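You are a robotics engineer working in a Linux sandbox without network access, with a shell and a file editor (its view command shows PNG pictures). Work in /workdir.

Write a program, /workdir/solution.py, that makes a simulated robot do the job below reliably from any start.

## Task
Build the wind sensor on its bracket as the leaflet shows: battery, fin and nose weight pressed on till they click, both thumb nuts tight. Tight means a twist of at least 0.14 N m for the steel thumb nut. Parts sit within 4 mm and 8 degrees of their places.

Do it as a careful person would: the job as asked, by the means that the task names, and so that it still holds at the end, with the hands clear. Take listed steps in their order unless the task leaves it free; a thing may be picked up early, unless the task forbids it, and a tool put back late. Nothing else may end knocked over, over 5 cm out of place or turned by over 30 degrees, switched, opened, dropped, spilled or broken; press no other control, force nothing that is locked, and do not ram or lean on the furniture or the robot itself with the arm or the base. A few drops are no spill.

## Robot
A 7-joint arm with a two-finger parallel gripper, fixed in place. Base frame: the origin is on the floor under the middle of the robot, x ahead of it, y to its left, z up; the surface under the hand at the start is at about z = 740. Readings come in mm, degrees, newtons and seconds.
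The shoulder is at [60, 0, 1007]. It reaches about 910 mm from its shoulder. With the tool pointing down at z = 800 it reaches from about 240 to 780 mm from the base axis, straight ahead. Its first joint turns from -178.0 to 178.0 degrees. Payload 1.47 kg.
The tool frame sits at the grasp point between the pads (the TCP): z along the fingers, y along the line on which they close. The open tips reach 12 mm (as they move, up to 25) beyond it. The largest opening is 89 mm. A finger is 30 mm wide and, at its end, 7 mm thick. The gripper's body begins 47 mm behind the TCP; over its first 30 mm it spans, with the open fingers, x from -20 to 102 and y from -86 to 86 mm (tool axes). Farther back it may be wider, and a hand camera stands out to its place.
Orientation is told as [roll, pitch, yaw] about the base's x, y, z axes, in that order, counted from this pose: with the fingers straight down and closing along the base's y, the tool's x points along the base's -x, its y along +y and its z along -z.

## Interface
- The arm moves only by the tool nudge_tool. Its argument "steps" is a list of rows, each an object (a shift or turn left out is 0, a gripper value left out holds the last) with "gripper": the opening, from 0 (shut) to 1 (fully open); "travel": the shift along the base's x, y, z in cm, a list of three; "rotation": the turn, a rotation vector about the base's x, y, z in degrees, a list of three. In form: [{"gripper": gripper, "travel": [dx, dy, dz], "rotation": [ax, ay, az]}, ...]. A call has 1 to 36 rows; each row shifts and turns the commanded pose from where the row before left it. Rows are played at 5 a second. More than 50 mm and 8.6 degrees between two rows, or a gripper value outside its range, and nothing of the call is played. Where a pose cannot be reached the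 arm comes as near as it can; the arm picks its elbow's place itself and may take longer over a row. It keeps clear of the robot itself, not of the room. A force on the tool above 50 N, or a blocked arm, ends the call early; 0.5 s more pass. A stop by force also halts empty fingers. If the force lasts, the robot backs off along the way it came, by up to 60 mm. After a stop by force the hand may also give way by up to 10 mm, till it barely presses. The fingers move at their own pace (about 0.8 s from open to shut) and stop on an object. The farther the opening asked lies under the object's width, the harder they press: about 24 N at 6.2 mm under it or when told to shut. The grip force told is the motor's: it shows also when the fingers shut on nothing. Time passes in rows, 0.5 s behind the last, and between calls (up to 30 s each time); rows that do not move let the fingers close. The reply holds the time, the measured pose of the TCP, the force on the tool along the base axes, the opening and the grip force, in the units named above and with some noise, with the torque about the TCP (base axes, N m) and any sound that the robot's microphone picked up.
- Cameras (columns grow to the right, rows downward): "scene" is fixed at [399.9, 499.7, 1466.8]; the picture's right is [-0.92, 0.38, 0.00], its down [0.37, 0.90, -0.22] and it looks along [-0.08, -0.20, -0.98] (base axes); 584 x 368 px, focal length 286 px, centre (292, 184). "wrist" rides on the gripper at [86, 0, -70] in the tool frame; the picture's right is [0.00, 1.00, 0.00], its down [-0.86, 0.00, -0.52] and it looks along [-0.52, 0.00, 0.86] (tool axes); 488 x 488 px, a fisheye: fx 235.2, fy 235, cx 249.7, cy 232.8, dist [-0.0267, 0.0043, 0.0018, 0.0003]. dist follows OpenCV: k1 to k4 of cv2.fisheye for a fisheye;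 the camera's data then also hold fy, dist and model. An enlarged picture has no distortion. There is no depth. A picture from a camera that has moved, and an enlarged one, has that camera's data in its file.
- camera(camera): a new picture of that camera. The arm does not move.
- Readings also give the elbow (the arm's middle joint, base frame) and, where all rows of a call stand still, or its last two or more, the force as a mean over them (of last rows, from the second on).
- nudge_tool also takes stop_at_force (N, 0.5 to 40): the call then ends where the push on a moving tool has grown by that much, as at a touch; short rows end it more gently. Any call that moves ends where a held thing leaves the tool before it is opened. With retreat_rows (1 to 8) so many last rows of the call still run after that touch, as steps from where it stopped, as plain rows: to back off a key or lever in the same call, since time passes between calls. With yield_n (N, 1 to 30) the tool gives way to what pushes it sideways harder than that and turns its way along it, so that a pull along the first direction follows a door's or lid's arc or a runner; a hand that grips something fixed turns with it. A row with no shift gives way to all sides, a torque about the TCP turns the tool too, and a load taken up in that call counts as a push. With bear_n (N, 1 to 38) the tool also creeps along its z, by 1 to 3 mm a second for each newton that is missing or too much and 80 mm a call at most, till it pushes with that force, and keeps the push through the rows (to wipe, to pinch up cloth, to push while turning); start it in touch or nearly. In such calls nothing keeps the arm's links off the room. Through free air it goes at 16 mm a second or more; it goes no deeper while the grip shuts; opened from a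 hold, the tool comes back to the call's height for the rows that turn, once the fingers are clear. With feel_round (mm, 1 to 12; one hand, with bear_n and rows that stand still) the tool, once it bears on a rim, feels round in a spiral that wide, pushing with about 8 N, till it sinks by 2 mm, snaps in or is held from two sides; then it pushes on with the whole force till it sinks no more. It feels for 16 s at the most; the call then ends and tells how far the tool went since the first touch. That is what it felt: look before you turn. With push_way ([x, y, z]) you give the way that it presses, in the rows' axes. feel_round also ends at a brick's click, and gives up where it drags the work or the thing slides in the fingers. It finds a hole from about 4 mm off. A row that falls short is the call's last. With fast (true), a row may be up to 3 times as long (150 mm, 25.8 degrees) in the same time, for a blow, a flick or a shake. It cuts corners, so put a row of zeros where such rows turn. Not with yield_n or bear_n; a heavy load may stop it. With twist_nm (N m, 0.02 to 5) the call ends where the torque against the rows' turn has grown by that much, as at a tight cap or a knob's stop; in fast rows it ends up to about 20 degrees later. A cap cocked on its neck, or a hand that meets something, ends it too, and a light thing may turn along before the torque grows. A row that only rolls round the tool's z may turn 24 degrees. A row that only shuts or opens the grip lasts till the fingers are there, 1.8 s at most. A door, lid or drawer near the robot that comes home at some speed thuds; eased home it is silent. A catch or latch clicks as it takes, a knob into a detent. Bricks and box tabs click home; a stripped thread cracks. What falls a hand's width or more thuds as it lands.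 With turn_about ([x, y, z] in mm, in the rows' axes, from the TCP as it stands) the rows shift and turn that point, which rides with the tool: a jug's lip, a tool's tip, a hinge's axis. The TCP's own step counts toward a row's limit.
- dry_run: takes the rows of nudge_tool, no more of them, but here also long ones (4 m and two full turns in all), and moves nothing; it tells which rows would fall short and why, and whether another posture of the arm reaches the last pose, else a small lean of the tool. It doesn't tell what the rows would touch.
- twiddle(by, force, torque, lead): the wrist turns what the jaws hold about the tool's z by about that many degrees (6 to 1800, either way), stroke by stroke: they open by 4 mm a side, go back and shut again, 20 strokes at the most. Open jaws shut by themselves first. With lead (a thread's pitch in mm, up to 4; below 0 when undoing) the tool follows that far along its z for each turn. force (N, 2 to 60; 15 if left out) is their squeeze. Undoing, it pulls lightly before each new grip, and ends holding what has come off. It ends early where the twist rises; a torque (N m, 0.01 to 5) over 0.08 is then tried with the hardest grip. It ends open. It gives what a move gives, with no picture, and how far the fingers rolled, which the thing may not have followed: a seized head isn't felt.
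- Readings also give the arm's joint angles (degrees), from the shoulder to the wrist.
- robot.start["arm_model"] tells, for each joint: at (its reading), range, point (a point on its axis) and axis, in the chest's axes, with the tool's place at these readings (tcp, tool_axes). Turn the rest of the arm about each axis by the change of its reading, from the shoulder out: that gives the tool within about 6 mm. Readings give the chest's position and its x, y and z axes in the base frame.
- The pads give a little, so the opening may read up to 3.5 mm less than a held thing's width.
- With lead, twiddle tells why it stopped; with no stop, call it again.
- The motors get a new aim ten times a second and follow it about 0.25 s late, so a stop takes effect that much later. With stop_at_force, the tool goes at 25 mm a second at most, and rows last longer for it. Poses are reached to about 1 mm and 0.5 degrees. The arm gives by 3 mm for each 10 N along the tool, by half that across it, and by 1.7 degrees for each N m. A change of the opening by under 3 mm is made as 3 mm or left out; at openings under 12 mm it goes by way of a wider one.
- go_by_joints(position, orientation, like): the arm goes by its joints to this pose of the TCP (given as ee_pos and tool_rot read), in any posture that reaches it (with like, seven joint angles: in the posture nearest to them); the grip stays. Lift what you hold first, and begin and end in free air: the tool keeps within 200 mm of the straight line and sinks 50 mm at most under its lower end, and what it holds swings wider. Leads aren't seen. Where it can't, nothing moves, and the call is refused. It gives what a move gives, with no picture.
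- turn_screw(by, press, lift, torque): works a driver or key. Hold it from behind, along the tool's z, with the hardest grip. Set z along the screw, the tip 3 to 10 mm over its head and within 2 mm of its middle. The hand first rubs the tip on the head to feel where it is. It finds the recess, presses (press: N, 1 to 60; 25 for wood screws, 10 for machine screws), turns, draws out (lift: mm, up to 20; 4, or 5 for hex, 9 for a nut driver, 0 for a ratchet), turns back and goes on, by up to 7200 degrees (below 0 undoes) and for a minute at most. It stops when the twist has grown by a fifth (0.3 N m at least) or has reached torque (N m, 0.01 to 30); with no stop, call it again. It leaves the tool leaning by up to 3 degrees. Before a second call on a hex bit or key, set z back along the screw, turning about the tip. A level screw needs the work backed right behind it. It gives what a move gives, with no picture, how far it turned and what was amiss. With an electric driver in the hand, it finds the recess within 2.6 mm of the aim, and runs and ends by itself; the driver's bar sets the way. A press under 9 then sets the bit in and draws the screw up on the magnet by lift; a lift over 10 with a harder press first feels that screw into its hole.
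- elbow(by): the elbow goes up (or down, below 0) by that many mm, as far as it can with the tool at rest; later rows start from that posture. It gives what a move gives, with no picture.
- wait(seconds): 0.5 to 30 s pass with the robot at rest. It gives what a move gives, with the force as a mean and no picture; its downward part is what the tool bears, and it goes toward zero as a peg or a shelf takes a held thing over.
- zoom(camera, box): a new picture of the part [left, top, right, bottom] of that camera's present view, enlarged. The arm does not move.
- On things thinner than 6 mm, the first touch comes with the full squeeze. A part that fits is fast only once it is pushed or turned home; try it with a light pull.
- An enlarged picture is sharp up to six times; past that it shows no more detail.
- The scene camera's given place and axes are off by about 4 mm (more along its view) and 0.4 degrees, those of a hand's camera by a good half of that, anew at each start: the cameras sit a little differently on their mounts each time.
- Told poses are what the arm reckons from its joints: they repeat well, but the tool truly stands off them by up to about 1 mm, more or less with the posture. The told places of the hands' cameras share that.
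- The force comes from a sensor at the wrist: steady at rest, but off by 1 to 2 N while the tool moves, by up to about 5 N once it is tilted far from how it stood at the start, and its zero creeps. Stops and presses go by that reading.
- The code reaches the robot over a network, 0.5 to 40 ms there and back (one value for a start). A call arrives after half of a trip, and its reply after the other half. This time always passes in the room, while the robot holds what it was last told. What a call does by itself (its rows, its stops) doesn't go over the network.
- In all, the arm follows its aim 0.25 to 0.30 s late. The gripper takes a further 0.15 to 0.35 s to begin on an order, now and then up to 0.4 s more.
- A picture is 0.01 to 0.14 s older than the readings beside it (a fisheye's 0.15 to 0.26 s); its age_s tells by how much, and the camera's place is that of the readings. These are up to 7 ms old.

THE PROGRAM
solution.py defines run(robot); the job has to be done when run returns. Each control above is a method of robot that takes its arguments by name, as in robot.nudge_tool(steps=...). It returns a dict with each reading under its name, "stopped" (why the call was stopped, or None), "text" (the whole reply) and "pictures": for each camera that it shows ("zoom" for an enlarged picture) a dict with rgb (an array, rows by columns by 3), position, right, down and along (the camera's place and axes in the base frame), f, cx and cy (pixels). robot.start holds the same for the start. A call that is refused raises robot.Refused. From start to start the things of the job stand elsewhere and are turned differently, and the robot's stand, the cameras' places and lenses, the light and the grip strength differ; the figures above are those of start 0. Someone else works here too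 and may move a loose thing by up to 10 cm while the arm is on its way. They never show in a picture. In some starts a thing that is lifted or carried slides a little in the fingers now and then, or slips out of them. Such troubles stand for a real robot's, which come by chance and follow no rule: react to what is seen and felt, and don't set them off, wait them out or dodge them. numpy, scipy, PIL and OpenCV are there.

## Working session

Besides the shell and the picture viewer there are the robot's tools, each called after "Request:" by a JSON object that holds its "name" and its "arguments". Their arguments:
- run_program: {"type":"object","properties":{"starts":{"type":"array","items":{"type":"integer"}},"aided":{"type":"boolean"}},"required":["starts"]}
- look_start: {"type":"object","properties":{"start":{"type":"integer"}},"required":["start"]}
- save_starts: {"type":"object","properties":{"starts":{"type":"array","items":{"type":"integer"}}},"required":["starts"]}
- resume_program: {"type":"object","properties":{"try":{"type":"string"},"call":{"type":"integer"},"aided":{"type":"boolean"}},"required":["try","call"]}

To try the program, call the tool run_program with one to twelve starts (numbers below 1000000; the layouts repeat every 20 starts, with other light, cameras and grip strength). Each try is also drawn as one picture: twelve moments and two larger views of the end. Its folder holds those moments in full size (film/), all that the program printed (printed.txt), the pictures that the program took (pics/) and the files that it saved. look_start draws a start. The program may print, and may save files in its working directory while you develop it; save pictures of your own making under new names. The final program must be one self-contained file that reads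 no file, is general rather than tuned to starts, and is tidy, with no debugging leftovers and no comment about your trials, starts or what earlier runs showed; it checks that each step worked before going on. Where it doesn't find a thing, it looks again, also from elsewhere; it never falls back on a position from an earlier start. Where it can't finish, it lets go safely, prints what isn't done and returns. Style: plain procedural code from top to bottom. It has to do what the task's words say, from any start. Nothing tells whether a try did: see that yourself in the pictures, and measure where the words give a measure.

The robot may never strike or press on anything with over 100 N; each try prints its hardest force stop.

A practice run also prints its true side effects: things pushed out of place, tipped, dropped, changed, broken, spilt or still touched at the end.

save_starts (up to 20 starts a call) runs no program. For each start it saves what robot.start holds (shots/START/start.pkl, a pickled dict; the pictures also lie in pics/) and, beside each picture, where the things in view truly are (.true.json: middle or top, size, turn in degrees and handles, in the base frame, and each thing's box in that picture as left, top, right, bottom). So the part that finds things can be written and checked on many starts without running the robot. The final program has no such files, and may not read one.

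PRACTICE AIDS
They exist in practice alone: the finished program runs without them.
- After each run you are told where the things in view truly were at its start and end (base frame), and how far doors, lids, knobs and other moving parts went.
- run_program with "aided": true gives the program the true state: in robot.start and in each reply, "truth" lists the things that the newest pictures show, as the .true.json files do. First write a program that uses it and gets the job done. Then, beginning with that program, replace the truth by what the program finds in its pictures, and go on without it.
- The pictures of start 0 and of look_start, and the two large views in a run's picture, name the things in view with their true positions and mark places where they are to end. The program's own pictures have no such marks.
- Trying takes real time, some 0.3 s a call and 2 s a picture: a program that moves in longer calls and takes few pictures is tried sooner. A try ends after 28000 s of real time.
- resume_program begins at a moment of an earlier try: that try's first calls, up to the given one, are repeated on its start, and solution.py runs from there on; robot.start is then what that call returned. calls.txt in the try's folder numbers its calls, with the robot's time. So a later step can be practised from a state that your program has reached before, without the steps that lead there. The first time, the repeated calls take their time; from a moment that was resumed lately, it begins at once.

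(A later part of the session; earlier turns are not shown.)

Request:
{"name": "run_program", "arguments": {"starts": [20,21,22,27,28,29,31,32,35,36,37,38], "aided": true}}

```text
start 20: the program ran to its end; ended at 1216 s after 677 calls; force stops 0; side effects: none; picture: runs/040_start20/film.png
truly, at the start (base frame, mm): bearing middle [510.0, 454.0, 751.0], turned 117.0 degrees; bearing middle [226.0, 513.0, 751.0], turned 125.0 degrees; rotor hub middle [455.0, 277.0, 754.0], turned -60.0 degrees; wind cup middle [151.0, 577.0, 748.0], turned 162.0 degrees; wind cup middle [407.0, 495.0, 748.0], turned 66.0 degrees; wind cup middle [621.0, 453.0, 748.0], turned -95.0 degrees; vane arm middle [658.0, 277.0, 754.0], turned -69.0 degrees; tail fin middle [776.0, 158.0, 787.0], turned -53.0 degrees; nose weight middle [857.0, 192.0, 751.0], turned 146.0 degrees; sensor battery middle [540.0, 229.0, 756.0], turned 139.0 degrees; steel thumb nut middle [287.0, 284.0, 748.0], turned -112.0 degrees; steel thumb nut middle [340.0, 366.0, 748.0], turned 37.0 degrees; cup stand middle [289.0, 571.0, 752.0], turned -45.0 degrees
truly, at the end (base frame, mm): bearing middle [615.0, 262.0, 831.0], turned 80.0 degrees; rotor hub middle [446.0, 432.0, 822.0], turned -166.0 degrees; wind cup middle [428.0, 481.0, 827.0], turned 104.0 degrees; wind cup middle [497.0, 423.0, 826.0], turned -16.0 degrees; wind cup middle [412.0, 392.0, 827.0], turned -136.0 degrees; vane arm middle [638.0, 239.0, 856.0], turned -45.0 degrees; tail fin middle [697.0, 180.0, 888.0], turned -46.0 degrees; nose weight middle [578.0, 299.0, 865.0], turned -135.0 degrees; sensor battery middle [530.0, 347.0, 798.0], turned -45.0 degrees; steel thumb nut middle [615.0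, 262.0, 879.0], turned -156.0 degrees; steel thumb nut middle [445.0, 431.0, 845.0], turned 82.0 degrees
fit_part: chaos
fit_part: chaos
fit_part: there is no way to take hold of the battery again
fit_part: there is no way to take hold of the battery again
fit_part: chaos
fit_part: the cup 3 doesn't lie as it seemed to
fit_part: the vane doesn't lie as it seemed to

start 21: the program ran to its end; ended at 453 s after 306 calls; force stops 0; side effects: none; picture: runs/040_start21/film.png
truly, at the start (base frame, mm): bearing middle [292.0, 398.0, 751.0], turned 106.0 degrees; bearing middle [290.0, 253.0, 751.0], turned -74.0 degrees; rotor hub middle [330.0, 70.0, 754.0], turned -73.0 degrees; wind cup middle [593.0, 557.0, 748.0], turned -51.0 degrees; wind cup middle [537.0, 310.0, 748.0], turned -47.0 degrees; wind cup middle [467.0, 486.0, 752.0], turned 170.0 degrees; vane arm middle [661.0, -220.0, 754.0], turned -88.0 degrees; tail fin middle [412.0, -237.0, 787.0], turned -124.0 degrees; nose weight middle [443.0, 39.0, 751.0], turned -14.0 degrees; sensor battery middle [525.0, -27.0, 756.0], turned -177.0 degrees; steel thumb nut middle [293.0, 299.0, 748.0], turned 88.0 degrees; steel thumb nut middle [469.0, -42.0, 748.0], turned 120.0 degrees; fin stand middle [415.0, -232.0, 748.0], turned -124.0 degrees
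truly, at the end (base frame, mm): bearing middle [433.0, 317.0, 751.0], turned 115.0 degrees; bearing middle [290.0, 253.0, 751.0], turned -74.0 degrees; rotor hub middle [330.0, 70.0, 754.0], turned -73.0 degrees; wind cup middle [593.0, 557.0, 748.0], turned -51.0 degrees; wind cup middle [245.0, 497.0, 748.0], turned 60.0 degrees; wind cup middle [467.0, 486.0, 752.0], turned 170.0 degrees; vane arm middle [661.0, -220.0, 754.0], turned -88.0 degrees; tail fin middle [412.0, -237.0, 787.0], turned -124.0 degrees; nose weight middle [490.0, -163.0, 751.0], turned -16.0 degrees; sensor battery middle [470.0, 120.0, 798.0], turned -90.0 degrees; steel thumb nut middle [293.0, 299.0, 748.0], turned 88.0 degrees; steel thumb nut middle [549.0, -200.0, 748.0], turned 180.0 degrees; cup stand middle [421.0, 490.0, 752.0], turned -75.0 degrees; leaflet middle [731.0, 198.0, 873.0], turned -77.0 degrees
fit_part: chaos
fit_part: chaos
fit_part: the fingers missed the bearing 1
fit_part: the fingers missed the bearing 1
fit_part: the fingers missed the bearing 1
fit_part: the fingers missed the bearing 1
fit_part: the fingers missed the bearing 1
fit_part: the fingers missed the bearing 1
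fit_part: there is no way to take hold of the bearing 1 again
Not finished: there is no way to take hold of the bearing 1 again

start 22: the program ran to its end; ended at 1505 s after 964 calls; force stops 0; side effects: none; picture: runs/040_start22/film.png
truly, at the start (base frame, mm): bearing middle [467.0, 511.0, 751.0], turned -71.0 degrees; bearing middle [361.0, 336.0, 751.0], turned -144.0 degrees; rotor hub middle [638.0, 372.0, 754.0], turned -62.0 degrees; wind cup middle [428.0, 441.0, 748.0], turned 11.0 degrees; wind cup middle [416.0, 644.0, 748.0], turned -64.0 degrees; wind cup middle [481.0, 253.0, 748.0], turned -131.0 degrees; vane arm middle [551.0, -28.0, 754.0], turned 85.0 degrees; tail fin middle [483.0, -83.0, 787.0], turned -71.0 degrees; nose weight middle [610.0, -52.0, 751.0], turned 68.0 degrees; sensor battery middle [633.0, 52.0, 756.0], turned -43.0 degrees; steel thumb nut middle [558.0, 398.0, 748.0], turned -62.0 degrees; steel thumb nut middle [502.0, 157.0, 748.0], turned -71.0 degrees; fin stand middle [481.0, -78.0, 748.0], turned -71.0 degrees
truly, at the end (base frame, mm): bearing middle [527.0, 401.0, 751.0], turned -100.0 degrees; bearing middle [570.0, 341.0, 797.0], turned -135.0 degrees; rotor hub middle [638.0, 372.0, 754.0], turned -62.0 degrees; wind cup middle [428.0, 441.0, 748.0], turned 11.0 degrees; wind cup middle [416.0, 644.0, 748.0], turned -64.0 degrees; wind cup middle [481.0, 253.0, 748.0], turned -131.0 degrees; vane arm middle [551.0, -28.0, 754.0], turned 85.0 degrees; sensor battery middle [570.0, 220.0, 798.0], turned 89.0 degrees; steel thumb nut middle [558.0, 398.0, 748.0], turned -62.0 degrees; steel thumb nut middle [502.0, 157.0, 748.0], turned -71.0 degrees
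fit_part: chaos
fit_part: chaos
fit_part: chaos
fit_part: not to be seen: bearing 2
fit_part: not to be seen: bearing 2
fit_part: not to be seen: bearing 2
fit_part: not to be seen: bearing 2
fit_part: not to be seen: bearing 2
fit_part: not to be seen: bearing 2
fit_part: not to be seen: bearing 2
Not finished: not to be seen: bearing 2

start 27: the program ran to its end; ended at 1825 s after 1018 calls; force stops 0; side effects: none; picture: runs/040_start27/film.png
truly, at the start (base frame, mm): bearing middle [638.0, -22.0, 751.0], turned -38.0 degrees; bearing middle [615.0, -85.0, 751.0], turned -113.0 degrees; rotor hub middle [223.0, 352.0, 754.0], turned 74.0 degrees; wind cup middle [443.0, 342.0, 748.0], turned 45.0 degrees; wind cup middle [652.0, 296.0, 748.0], turned -45.0 degrees; wind cup middle [473.0, 469.0, 748.0], turned 34.0 degrees; vane arm middle [515.0, 118.0, 754.0], turned 1.0 degrees; tail fin middle [868.0, 59.0, 787.0], turned -75.0 degrees; nose weight middle [694.0, -28.0, 751.0], turned -142.0 degrees; sensor battery middle [575.0, 346.0, 756.0], turned -76.0 degrees; steel thumb nut middle [632.0, 365.0, 748.0], turned 68.0 degrees; steel thumb nut middle [673.0, 195.0, 748.0], turned 148.0 degrees; cup stand middle [359.0, 430.0, 752.0], turned -45.0 degrees
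truly, at the end (base frame, mm): bearing middle [686.0, 120.0, 831.0], turned -69.0 degrees; rotor hub middle [516.0, 290.0, 822.0], turned 76.0 degrees; wind cup middle [484.0, 248.0, 827.0], turned -134.0 degrees; wind cup middle [496.0, 338.0, 826.0], turned 106.0 degrees; wind cup middle [568.0, 282.0, 826.0], turned -14.0 degrees; vane arm middle [708.0, 96.0, 858.0], turned -47.0 degrees; tail fin middle [821.0, 109.0, 747.0], turned -14.0 degrees; nose weight middle [650.0, 158.0, 863.0], turned -150.0 degrees; sensor battery middle [601.0, 205.0, 798.0], turned -45.0 degrees; steel thumb nut middle [516.0, 290.0, 845.0], turned 145.0 degrees; steel thumb nut middle [686.0, 120.0, 879.0], turned -116.0 degrees; fin stand middle [866.0, 64.0, 748.0], turned -75.0 degrees; leaflet middle [876.0, 372.0, 873.0], turned -40.0 degrees
fit_part: chaos
fit_part: chaos
fit_part: chaos
fit_part: chaos
fit_part: the fingers met something on the way to the nut 1
fit_part: the fingers met something on the way to the nut 1
fit_part: the fingers met something on the way to the nut 1
fit_part: the fingers met something on the way to the nut 1
fit_part: the nut 1 doesn't seem to sit right
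fit_part: chaos
fit_part: stopped on the way (the held thing left the tool; the commanded pose is now the measured one)
fit_part: chaos
fit_part: not to be seen: fin
fit_part: not to be seen: fin
fit_part: there is no way to take the fin
fit_part: there is no way to take the fin
fit_part: there is no way to take the fin
fit_part: there is no way to take the fin
fit_part: there is no way to take the fin
Not finished: there is no way to take the fin

start 28: the program ran to its end; ended at 457 s after 337 calls; force stops 0; side effects: none; picture: runs/040_start28/film.png
truly, at the start (base frame, mm): bearing middle [348.0, 383.0, 751.0], turned 74.0 degrees; bearing middle [564.0, 141.0, 751.0], turned -10.0 degrees; rotor hub middle [197.0, 554.0, 754.0], turned -64.0 degrees; wind cup middle [291.0, 541.0, 748.0], turned 155.0 degrees; wind cup middle [453.0, 575.0, 752.0], turned 169.0 degrees; wind cup middle [533.0, 529.0, 748.0], turned 54.0 degrees; vane arm middle [703.0, 178.0, 754.0], turned -49.0 degrees; tail fin middle [810.0, 256.0, 787.0], turned -52.0 degrees; sensor battery middle [479.0, 386.0, 756.0], turned -82.0 degrees; steel thumb nut middle [339.0, 452.0, 748.0], turned 63.0 degrees; steel thumb nut middle [226.0, 410.0, 748.0], turned 25.0 degrees
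truly, at the end (base frame, mm): bearing middle [412.0, 435.0, 751.0], turned 79.0 degrees; bearing middle [564.0, 141.0, 751.0], turned -10.0 degrees; rotor hub middle [197.0, 554.0, 754.0], turned -64.0 degrees; wind cup middle [291.0, 541.0, 748.0], turned 155.0 degrees; wind cup middle [441.0, 613.0, 748.0], turned 163.0 degrees; wind cup middle [477.0, 270.0, 748.0], turned 0.0 degrees; vane arm middle [703.0, 178.0, 754.0], turned -49.0 degrees; tail fin middle [810.0, 256.0, 787.0], turned -52.0 degrees; sensor battery middle [566.0, 382.0, 798.0], turned -46.0 degrees; steel thumb nut middle [339.0, 452.0, 748.0], turned 63.0 degrees; steel thumb nut middle [226.0, 410.0, 748.0], turned 25.0 degrees; cup stand middle [414.0, 558.0, 752.0], turned -38.0 degrees; leaflet middle [841.0, 502.0, 873.0], turned -39.0 degrees; fin stand middle [806.0, 261.0, 748.0], turned -52.0 degrees
fit_part: the fingers missed the cup 3
fit_part: the fingers missed the cup 3
fit_part: the cup 3 is no longer where it was
fit_part: chaos
fit_part: chaos
fit_part: chaos
fit_part: the fingers missed the bearing 1
fit_part: the fingers missed the bearing 1
fit_part: the fingers missed the bearing 1
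fit_part: the fingers missed the bearing 1
fit_part: the fingers missed the bearing 1
fit_part: the fingers missed the bearing 1
fit_part: the fingers missed the bearing 1
Not finished: the fingers missed the bearing 1

start 29: the program ran to its end; ended at 1411 s after 787 calls; force stops 0; side effects: none; picture: runs/040_start29/film.png
truly, at the start (base frame, mm): bearing middle [609.0, -12.0, 751.0], turned 75.0 degrees; bearing middle [602.0, 56.0, 751.0], turned -148.0 degrees; rotor hub middle [479.0, 233.0, 754.0], turned -127.0 degrees; wind cup middle [432.0, 393.0, 752.0], turned 123.0 degrees; wind cup middle [544.0, 387.0, 748.0], turned 92.0 degrees; wind cup middle [345.0, 312.0, 748.0], turned -112.0 degrees; vane arm middle [529.0, 163.0, 754.0], turned 44.0 degrees; tail fin middle [931.0, 132.0, 787.0], turned -10.0 degrees; sensor battery middle [636.0, 263.0, 756.0], turned -149.0 degrees; steel thumb nut middle [802.0, 113.0, 748.0], turned 162.0 degrees; steel thumb nut middle [717.0, 274.0, 748.0], turned -114.0 degrees; cup stand middle [364.0, 432.0, 752.0], turned -46.0 degrees
truly, at the end (base frame, mm): bearing middle [721.0, 85.0, 831.0], turned 90.0 degrees; rotor hub middle [552.0, 255.0, 822.0], turned -46.0 degrees; wind cup middle [604.0, 246.0, 826.0], turned -16.0 degrees; wind cup middle [533.0, 303.0, 827.0], turned 105.0 degrees; wind cup middle [519.0, 215.0, 827.0], turned -136.0 degrees; vane arm middle [744.0, 61.0, 856.0], turned -45.0 degrees; tail fin middle [803.0, 2.0, 888.0], turned -47.0 degrees; nose weight middle [684.0, 121.0, 865.0], turned -86.0 degrees; sensor battery middle [636.0, 170.0, 798.0], turned -45.0 degrees; steel thumb nut middle [721.0, 85.0, 879.0], turned 121.0 degrees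; steel thumb nut middle [552.0, 255.0, 845.0], turned -10.0 degrees
fit_part: chaos
fit_part: chaos
fit_part: chaos
fit_part: chaos

start 31: the program ran to its end; ended at 311 s after 230 calls; force stops 0; side effects: none; picture: runs/040_start31/film.png
truly, at the start (base frame, mm): bearing middle [156.0, 615.0, 751.0], turned 45.0 degrees; bearing middle [-180.0, 635.0, 751.0], turned -14.0 degrees; rotor hub middle [-270.0, 353.0, 754.0], turned -46.0 degrees; wind cup middle [67.0, 640.0, 748.0], turned -13.0 degrees; wind cup middle [-27.0, 488.0, 748.0], turned -95.0 degrees; wind cup middle [65.0, 473.0, 749.0], turned 177.0 degrees; vane arm middle [294.0, 426.0, 754.0], turned 85.0 degrees; tail fin middle [442.0, 654.0, 787.0], turned 5.0 degrees; nose weight middle [243.0, 571.0, 751.0], turned 177.0 degrees; sensor battery middle [257.0, 653.0, 756.0], turned 150.0 degrees; steel thumb nut middle [9.0, 393.0, 748.0], turned 37.0 degrees; steel thumb nut middle [190.0, 390.0, 748.0], turned 132.0 degrees; cup stand middle [-200.0, 508.0, 752.0], turned 0.0 degrees
truly, at the end (base frame, mm): bearing middle [156.0, 615.0, 751.0], turned 45.0 degrees; rotor hub middle [-270.0, 353.0, 754.0], turned -46.0 degrees; wind cup middle [67.0, 640.0, 748.0], turned -13.0 degrees; wind cup middle [493.0, 308.0, 748.0], turned -180.0 degrees; wind cup middle [392.0, 373.0, 748.0], turned -120.0 degrees; vane arm middle [294.0, 426.0, 754.0], turned 85.0 degrees; tail fin middle [442.0, 654.0, 787.0], turned 5.0 degrees; nose weight middle [245.0, 571.0, 751.0], turned 176.0 degrees; sensor battery middle [294.0, 714.0, 751.0], turned -164.0 degrees; steel thumb nut middle [9.0, 393.0, 748.0], turned 37.0 degrees; steel thumb nut middle [190.0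, 390.0, 748.0], turned 132.0 degrees; leaflet middle [102.0, 826.0, 873.0], turned 7.0 degrees; fin stand middle [436.0, 654.0, 748.0], turned 5.0 degrees; cup stand middle [-200.0, 508.0, 752.0], turned 0.0 degrees
fit_part: chaos
fit_part: chaos
fit_part: the fingers missed the battery
fit_part: the fingers missed the battery
fit_part: the fingers missed the battery
fit_part: there is no way to take hold of the battery again
fit_part: the fingers missed the battery
fit_part: the fingers missed the battery
Not finished: the fingers missed the battery

start 32: the program crashed; ended at 1551 s after 1075 calls; force stops 0; side effects: none; picture: runs/040_start32/film.png
truly, at the start (base frame, mm): bearing middle [537.0, 18.0, 751.0], turned -19.0 degrees; bearing middle [769.0, -137.0, 751.0], turned -159.0 degrees; rotor hub middle [687.0, -187.0, 754.0], turned 28.0 degrees; wind cup middle [688.0, 216.0, 748.0], turned -155.0 degrees; wind cup middle [578.0, 189.0, 748.0], turned -47.0 degrees; wind cup middle [659.0, -57.0, 748.0], turned -15.0 degrees; vane arm middle [700.0, -446.0, 754.0], turned 18.0 degrees; tail fin middle [567.0, -596.0, 787.0], turned -53.0 degrees; nose weight middle [506.0, -345.0, 751.0], turned -26.0 degrees; sensor battery middle [721.0, -264.0, 756.0], turned 51.0 degrees; steel thumb nut middle [554.0, -260.0, 748.0], turned 141.0 degrees; steel thumb nut middle [581.0, -135.0, 748.0], turned -153.0 degrees
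truly, at the end (base frame, mm): bearing middle [537.0, 18.0, 751.0], turned -19.0 degrees; bearing middle [769.0, -137.0, 751.0], turned -159.0 degrees; rotor hub middle [687.0, -187.0, 754.0], turned 28.0 degrees; wind cup middle [688.0, 216.0, 748.0], turned -155.0 degrees; wind cup middle [578.0, 189.0, 748.0], turned -47.0 degrees; wind cup middle [659.0, -57.0, 748.0], turned -15.0 degrees; vane arm middle [700.0, -446.0, 754.0], turned 18.0 degrees; tail fin middle [567.0, -596.0, 787.0], turned -53.0 degrees; sensor battery middle [721.0, -264.0, 756.0], turned 51.0 degrees
locate_bracket: the bracket isn't to be seen
locate_bracket: the bracket isn't to be seen
locate_bracket: the bracket isn't to be seen
locate_bracket: the bracket isn't to be seen
locate_bracket: the bracket isn't to be seen
locate_bracket: the bracket isn't to be seen
locate_bracket: the bracket isn't to be seen
locate_bracket: the bracket isn't to be seen
Traceback (most recent call last):
  File "solution.py", line 2186, in persist
    try: return _persist(action,*a)
                ~~~~~~~~^^^^^^^^^^^
  File "solution.py", line 2079, in persist
    return action(*arguments)
  File "solution.py", line 1576, in locate_bracket
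    raise Trouble("the bracket isn't to be seen")
<run_path>.Trouble: the bracket isn't to be seen

During handling of the above exception, another exception occurred:

Traceback (most recent call last):
  File "solution.py", line 2091, in run
    persist(locate_bracket)
    ~~~~~~~^^^^^^^^^^^^^^^^
  File "solution.py", line 2188, in persist
    say('GAVE UP',e); told('')
                      ~~~~^^^^
  File "solution.py", line 2163, in told
    for x in t: say('truth',x['name'],apply(inverse(world['bracket'].pose),x['centre']),'yaw',wrap(x['yaw']-yaw_of(world['bracket'].pose)),'tilt',x['tilt'],x['foot_top_z'])
                                                    ~~~~~^^^^^^^^^^^
KeyError: 'bracket'

start 35: the program ran to its end; ended at 1136 s after 723 calls; force stops 0; side effects: none; picture: runs/040_start35/film.png
truly, at the start (base frame, mm): bearing middle [405.0, 319.0, 751.0], turned 65.0 degrees; bearing middle [662.0, 331.0, 751.0], turned 165.0 degrees; rotor hub middle [455.0, 189.0, 754.0], turned 53.0 degrees; wind cup middle [299.0, 473.0, 748.0], turned -24.0 degrees; wind cup middle [489.0, 519.0, 748.0], turned 39.0 degrees; wind cup middle [459.0, 568.0, 750.0], turned 39.0 degrees; vane arm middle [655.0, 100.0, 754.0], turned -149.0 degrees; tail fin middle [873.0, 87.0, 787.0], turned -31.0 degrees; nose weight middle [707.0, 228.0, 751.0], turned 63.0 degrees; sensor battery middle [649.0, -56.0, 756.0], turned -75.0 degrees; steel thumb nut middle [538.0, 166.0, 748.0], turned -51.0 degrees; steel thumb nut middle [699.0, 11.0, 748.0], turned -8.0 degrees
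truly, at the end (base frame, mm): bearing middle [517.0, 361.0, 797.0], turned -4.0 degrees; bearing middle [686.0, 191.0, 831.0], turned 150.0 degrees; rotor hub middle [516.0, 360.0, 822.0], turned -178.0 degrees; wind cup middle [509.0, 412.0, 827.0], turned 92.0 degrees; wind cup middle [475.0, 328.0, 827.0], turned -147.0 degrees; wind cup middle [424.0, 692.0, 750.0], turned -121.0 degrees; vane arm middle [655.0, 100.0, 754.0], turned -149.0 degrees; tail fin middle [873.0, 87.0, 787.0], turned -31.0 degrees; nose weight middle [153.0, 496.0, 751.0], turned 64.0 degrees; sensor battery middle [601.0, 276.0, 798.0], turned -45.0 degrees; steel thumb nut middle [538.0, 166.0, 748.0], turned -51.0 degrees; steel thumb nut middle [699.0, 11.0, 748.0], turned -8.0 degrees; cup stand middle [385.0, 579.0, 752.0], turned -68.0 degrees; leaflet middle [795.0, 462.0, 873.0], turned -48.0 degrees
fit_part: chaos
fit_part: chaos
fit_part: stopped on the way (the held thing left the tool; the commanded pose is now the measured one)
fit_part: chaos
fit_part: chaos
fit_part: not to be seen: cup 1
fit_part: the cup 3 is no longer where it was
fit_part: chaos
fit_part: there is no way to take the cup 1
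fit_part: there is no way to take the cup 1
fit_part: there is no way to take the cup 1
fit_part: there is no way to take the cup 1
fit_part: there is no way to take the cup 1
fit_part: there is no way to take the cup 1
fit_part: there is no way to take the cup 1
Not finished: there is no way to take the cup 1

start 36: the program ran to its end; ended at 1875 s after 979 calls; force stops 0; side effects: none; picture: runs/040_start36/film.png
truly, at the start (base frame, mm): bearing middle [157.0, 352.0, 751.0], turned 57.0 degrees; bearing middle [41.0, 474.0, 751.0], turned -90.0 degrees; rotor hub middle [462.0, 182.0, 754.0], turned -161.0 degrees; wind cup middle [330.0, 492.0, 748.0], turned 85.0 degrees; wind cup middle [207.0, 455.0, 748.0], turned -103.0 degrees; wind cup middle [415.0, 595.0, 748.0], turned 16.0 degrees; vane arm middle [595.0, 25.0, 754.0], turned -43.0 degrees; tail fin middle [616.0, 179.0, 787.0], turned -71.0 degrees; nose weight middle [574.0, 370.0, 751.0], turned -104.0 degrees; sensor battery middle [449.0, 447.0, 756.0], turned 51.0 degrees; steel thumb nut middle [404.0, 321.0, 748.0], turned -85.0 degrees; steel thumb nut middle [266.0, 401.0, 748.0], turned -142.0 degrees; fin stand middle [615.0, 184.0, 748.0], turned -71.0 degrees
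truly, at the end (base frame, mm): bearing middle [375.0, 432.0, 797.0], turned 71.0 degrees; bearing middle [50.0, 453.0, 751.0], turned -88.0 degrees; rotor hub middle [471.0, 166.0, 754.0], turned -150.0 degrees; wind cup middle [123.0, 558.0, 748.0], turned 130.0 degrees; wind cup middle [415.0, 595.0, 748.0], turned 16.0 degrees; vane arm middle [595.0, 25.0, 754.0], turned -43.0 degrees; tail fin middle [664.0, 185.0, 757.0], turned -89.0 degrees; nose weight middle [557.0, -70.0, 751.0], turned -104.0 degrees; sensor battery middle [460.0, 346.0, 798.0], turned 135.0 degrees; steel thumb nut middle [18.0, 498.0, 748.0], turned -86.0 degrees; cup stand middle [218.0, 571.0, 752.0], turned -45.0 degrees
fit_part: chaos
fit_part: chaos
fit_part: not to be seen: bearing 1
fit_part: not to be seen: bearing 1
fit_part: not to be seen: bearing 1
fit_part: not to be seen: bearing 1
fit_part: chaos
fit_part: chaos
fit_part: chaos
fit_part: the arm falls short
fit_part: the arm falls short
fit_part: the arm falls short
fit_part: the arm falls short
fit_part: the arm falls short
fit_part: the fin didn't stay as it was set down
fit_part: not to be seen: fin
Not finished: not to be seen: fin

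start 37: the program ran to its end; ended at 1476 s after 834 calls; force stops 2, the hardest at 66 N; side effects: none; picture: runs/040_start37/film.png
truly, at the start (base frame, mm): bearing middle [488.0, 41.0, 751.0], turned -106.0 degrees; bearing middle [612.0, 94.0, 751.0], turned 23.0 degrees; rotor hub middle [573.0, 454.0, 754.0], turned 166.0 degrees; wind cup middle [370.0, 282.0, 748.0], turned -38.0 degrees; wind cup middle [306.0, 544.0, 748.0], turned -145.0 degrees; wind cup middle [486.0, 232.0, 748.0], turned -79.0 degrees; vane arm middle [721.0, -29.0, 754.0], turned -19.0 degrees; tail fin middle [928.0, -55.0, 787.0], turned -44.0 degrees; nose weight middle [809.0, 87.0, 751.0], turned -125.0 degrees; sensor battery middle [710.0, 264.0, 756.0], turned -73.0 degrees; steel thumb nut middle [715.0, 161.0, 748.0], turned -69.0 degrees; steel thumb nut middle [606.0, 352.0, 748.0], turned -65.0 degrees; cup stand middle [395.0, 395.0, 752.0], turned -45.0 degrees
truly, at the end (base frame, mm): rotor hub middle [552.0, 255.0, 822.0], turned 77.0 degrees; wind cup middle [520.0, 213.0, 827.0], turned -134.0 degrees; wind cup middle [604.0, 248.0, 826.0], turned -13.0 degrees; wind cup middle [532.0, 303.0, 826.0], turned 107.0 degrees; vane arm middle [729.0, 53.0, 858.0], turned -76.0 degrees; tail fin middle [872.0, -112.0, 742.0], turned 11.0 degrees; nose weight middle [709.0, 136.0, 864.0], turned -63.0 degrees; sensor battery middle [636.0, 170.0, 798.0], turned -45.0 degrees; steel thumb nut middle [721.0, 85.0, 879.0], turned 35.0 degrees; steel thumb nut middle [552.0, 255.0, 845.0], turned -32.0 degrees; fin stand middle [923.0, -52.0, 748.0], turned -27.0 degrees; leaflet middle [875.0, 302.0, 873.0], turned -48.0 degrees
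fit_part: the battery is no longer where it was
fit_part: chaos
fit_part: chaos
fit_part: the cup 3 doesn't lie as it seemed to
fit_part: the cup 3 doesn't lie as it seemed to
fit_part: the cup 3 sits too awkwardly in the hand
fit_part: chaos
fit_part: stopped on the way (the force on the tool passed its limit at 66 N (the readings are from after the stop); the commanded pose is now the measured one)
fit_part: stopped on the way (stopped in row 2: the force on the tool passed its limit at 50 N (the readings are from after the stop); the commanded pose is now the measured one)
fit_part: chaos
fit_part: stopped on the way (stopped in row 5: the held thing left the tool; the commanded pose is now the measured one)
fit_part: chaos
fit_part: there is no way to take the fin
fit_part: there is no way to take the fin
fit_part: there is no way to take the fin
fit_part: there is no way to take the fin
fit_part: there is no way to take the fin
fit_part: there is no way to take the fin
fit_part: there is no way to take the fin
Not finished: there is no way to take the fin

start 38: the program ran to its end; ended at 642 s after 379 calls; force stops 0; side effects: none; picture: runs/040_start38/film.png
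truly, at the start (base frame, mm): bearing middle [596.0, -295.0, 751.0], turned 90.0 degrees; bearing middle [500.0, -209.0, 751.0], turned -155.0 degrees; rotor hub middle [686.0, -8.0, 754.0], turned 164.0 degrees; wind cup middle [408.0, -172.0, 748.0], turned 44.0 degrees; wind cup middle [430.0, 233.0, 750.0], turned 76.0 degrees; wind cup middle [492.0, -107.0, 748.0], turned 127.0 degrees; vane arm middle [598.0, -395.0, 754.0], turned -7.0 degrees; tail fin middle [678.0, -558.0, 787.0], turned -96.0 degrees; nose weight middle [526.0, -338.0, 751.0], turned 18.0 degrees; sensor battery middle [527.0, -522.0, 756.0], turned 136.0 degrees; steel thumb nut middle [462.0, -385.0, 748.0], turned 107.0 degrees; steel thumb nut middle [385.0, -91.0, 748.0], turned -115.0 degrees
truly, at the end (base frame, mm): bearing middle [473.0, -244.0, 751.0], turned -167.0 degrees; rotor hub middle [686.0, -8.0, 754.0], turned 164.0 degrees; wind cup middle [430.0, 233.0, 750.0], turned 76.0 degrees; wind cup middle [492.0, -107.0, 748.0], turned 127.0 degrees; vane arm middle [602.0, 114.0, 749.0], turned -30.0 degrees; tail fin middle [678.0, -558.0, 787.0], turned -96.0 degrees; nose weight middle [352.0, -453.0, 751.0], turned -78.0 degrees; sensor battery middle [373.0, -335.0, 756.0], turned -60.0 degrees; steel thumb nut middle [452.0, -426.0, 748.0], turned 137.0 degrees; fin stand middle [678.0, -552.0, 748.0], turned -96.0 degrees
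fit_part: chaos
fit_part: chaos
fit_part: the bearing 2 is no longer where it was
fit_part: the bearing 2 is no longer where it was
fit_part: chaos
fit_part: chaos
fit_part: stopped on the way (stopped in row 4: the held thing left the tool; the commanded pose is now the measured one)
fit_part: there is no way to take the bearing 2
Not finished: there is no way to take the bearing 2
```

```bash
cd /workdir/dev; ls -la; wc -l *.py
```

```text
total 404
drwxr-xr-x  3 agent agent  4096 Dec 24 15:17 .
drwxr-xr-x 11 agent agent  4096 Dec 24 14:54 ..
-rw-r--r--  1 agent agent  6128 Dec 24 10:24 a_geom.py
-rw-r--r--  1 agent agent  7567 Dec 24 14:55 b_models.py
-rw-r--r--  1 agent agent  2912 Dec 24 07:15 base.py
-rw-r--r--  1 agent agent  3362 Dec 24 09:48 br.pkl
-rwxr-xr-x  1 agent agent   184 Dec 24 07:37 build.sh
-rw-r--r--  1 agent agent 10208 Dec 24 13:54 c_fit.py
-rw-r--r--  1 agent agent   440 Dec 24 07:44 cal0.pkl
-rw-r--r--  1 agent agent  1188 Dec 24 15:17 chaos.py
-rw-r--r--  1 agent agent 15169 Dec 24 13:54 d_arm.py
-rw-r--r--  1 agent agent  4522 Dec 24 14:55 dbg.py
-rw-r--r--  1 agent agent  6321 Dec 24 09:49 dv.py
-rw-r--r--  1 agent agent  8530 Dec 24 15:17 e_hand.py
-rw-r--r--  1 agent agent   551 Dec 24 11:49 ed.py
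-rw-r--r--  1 agent agent 14195 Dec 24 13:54 f_find.py
-rw-r--r--  1 agent agent  2713 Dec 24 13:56 fake.py
-rw-r--r--  1 agent agent   582 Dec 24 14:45 finlog.py
-rw-r--r--  1 agent agent 11546 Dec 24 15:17 g_plan.py
-rw-r--r--  1 agent agent  1407 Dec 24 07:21 gr.py
-rw-r--r--  1 agent agent 26293 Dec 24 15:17 h_job.py
-rw-r--r--  1 agent agent  1911 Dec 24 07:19 lay.py
-rw-r--r--  1 agent agent  3362 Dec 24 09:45 leaf.pkl
-rwxr-xr-x  1 agent agent   185 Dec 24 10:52 lg.sh
-rw-r--r--  1 agent agent   435 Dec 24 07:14 mont.py
-rw-r--r--  1 agent agent 97607 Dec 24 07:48 obs7.pkl
-rw-r--r--  1 agent agent  2112 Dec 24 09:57 off.py
drwxr-xr-x  2 agent agent  4096 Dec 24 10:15 old
-rw-r--r--  1 agent agent  1232 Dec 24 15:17 p1.py
-rw-r--r--  1 agent agent  1797 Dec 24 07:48 p7.pkl
-rw-r--r--  1 agent agent  2143 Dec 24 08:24 pf.py
-rwxr-xr-x  1 agent agent   394 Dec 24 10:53 raw.sh
-rwxr-xr-x  1 agent agent   279 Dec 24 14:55 res.sh
-rw-r--r--  1 agent agent  2113 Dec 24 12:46 rf.py
-rw-r--r--  1 agent agent   899 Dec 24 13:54 st.py
-rw-r--r--  1 agent agent   953 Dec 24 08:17 sv.py
-rw-r--r--  1 agent agent  1055 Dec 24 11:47 sw.py
-rw-r--r--  1 agent agent  1110 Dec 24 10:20 t1.py
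-rw-r--r--  1 agent agent   707 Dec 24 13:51 t10.py
-rw-r--r--  1 agent agent   949 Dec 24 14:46 t11.py
-rw-r--r--  1 agent agent   934 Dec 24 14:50 t12.py
-rw-r--r--  1 agent agent  1109 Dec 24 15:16 t13.py
-rw-r--r--  1 agent agent   689 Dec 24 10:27 t2.py
-rw-r--r--  1 agent agent   410 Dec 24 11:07 t3.py
-rw-r--r--  1 agent agent   279 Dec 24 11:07 t4.py
-rw-r--r--  1 agent agent   833 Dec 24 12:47 t5.py
-rw-r--r--  1 agent agent   299 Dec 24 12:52 t6.py
-rw-r--r--  1 agent agent  1033 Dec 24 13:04 t7.py
-rw-r--r--  1 agent agent   517 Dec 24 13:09 t8.py
-rw-r--r--  1 agent agent   350 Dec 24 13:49 t9.py
-rw-r--r--  1 agent agent   783 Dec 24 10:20 top.py
-rw-r--r--  1 agent agent  1806 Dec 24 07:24 tri.py
-rw-r--r--  1 agent agent   911 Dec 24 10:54 vw.py
-rw-r--r--  1 agent agent  2274 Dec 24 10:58 x1.py
-rw-r--r--  1 agent agent   117 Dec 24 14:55 x2.py
-rw-r--r--  1 agent agent  1272 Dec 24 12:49 x3.py
   183 a_geom.py
   129 b_models.py
    58 base.py
   192 c_fit.py
    24 chaos.py
   325 d_arm.py
    50 dbg.py
   101 dv.py
   203 e_hand.py
    10 ed.py
   260 f_find.py
    40 fake.py
    10 finlog.py
   206 g_plan.py
    21 gr.py
   606 h_job.py
    25 lay.py
     9 mont.py
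    36 off.py
    23 p1.py
    34 pf.py
    33 rf.py
    13 st.py
    16 sv.py
    21 sw.py
    20 t1.py
    16 t10.py
    14 t11.py
    16 t12.py
    12 t13.py
     8 t2.py
     7 t3.py
     6 t4.py
    18 t5.py
     6 t6.py
    19 t7.py
    11 t8.py
     5 t9.py
    15 top.py
    21 tri.py
    14 vw.py
    38 x1.py
     4 x2.py
    21 x3.py
  2899 total
```

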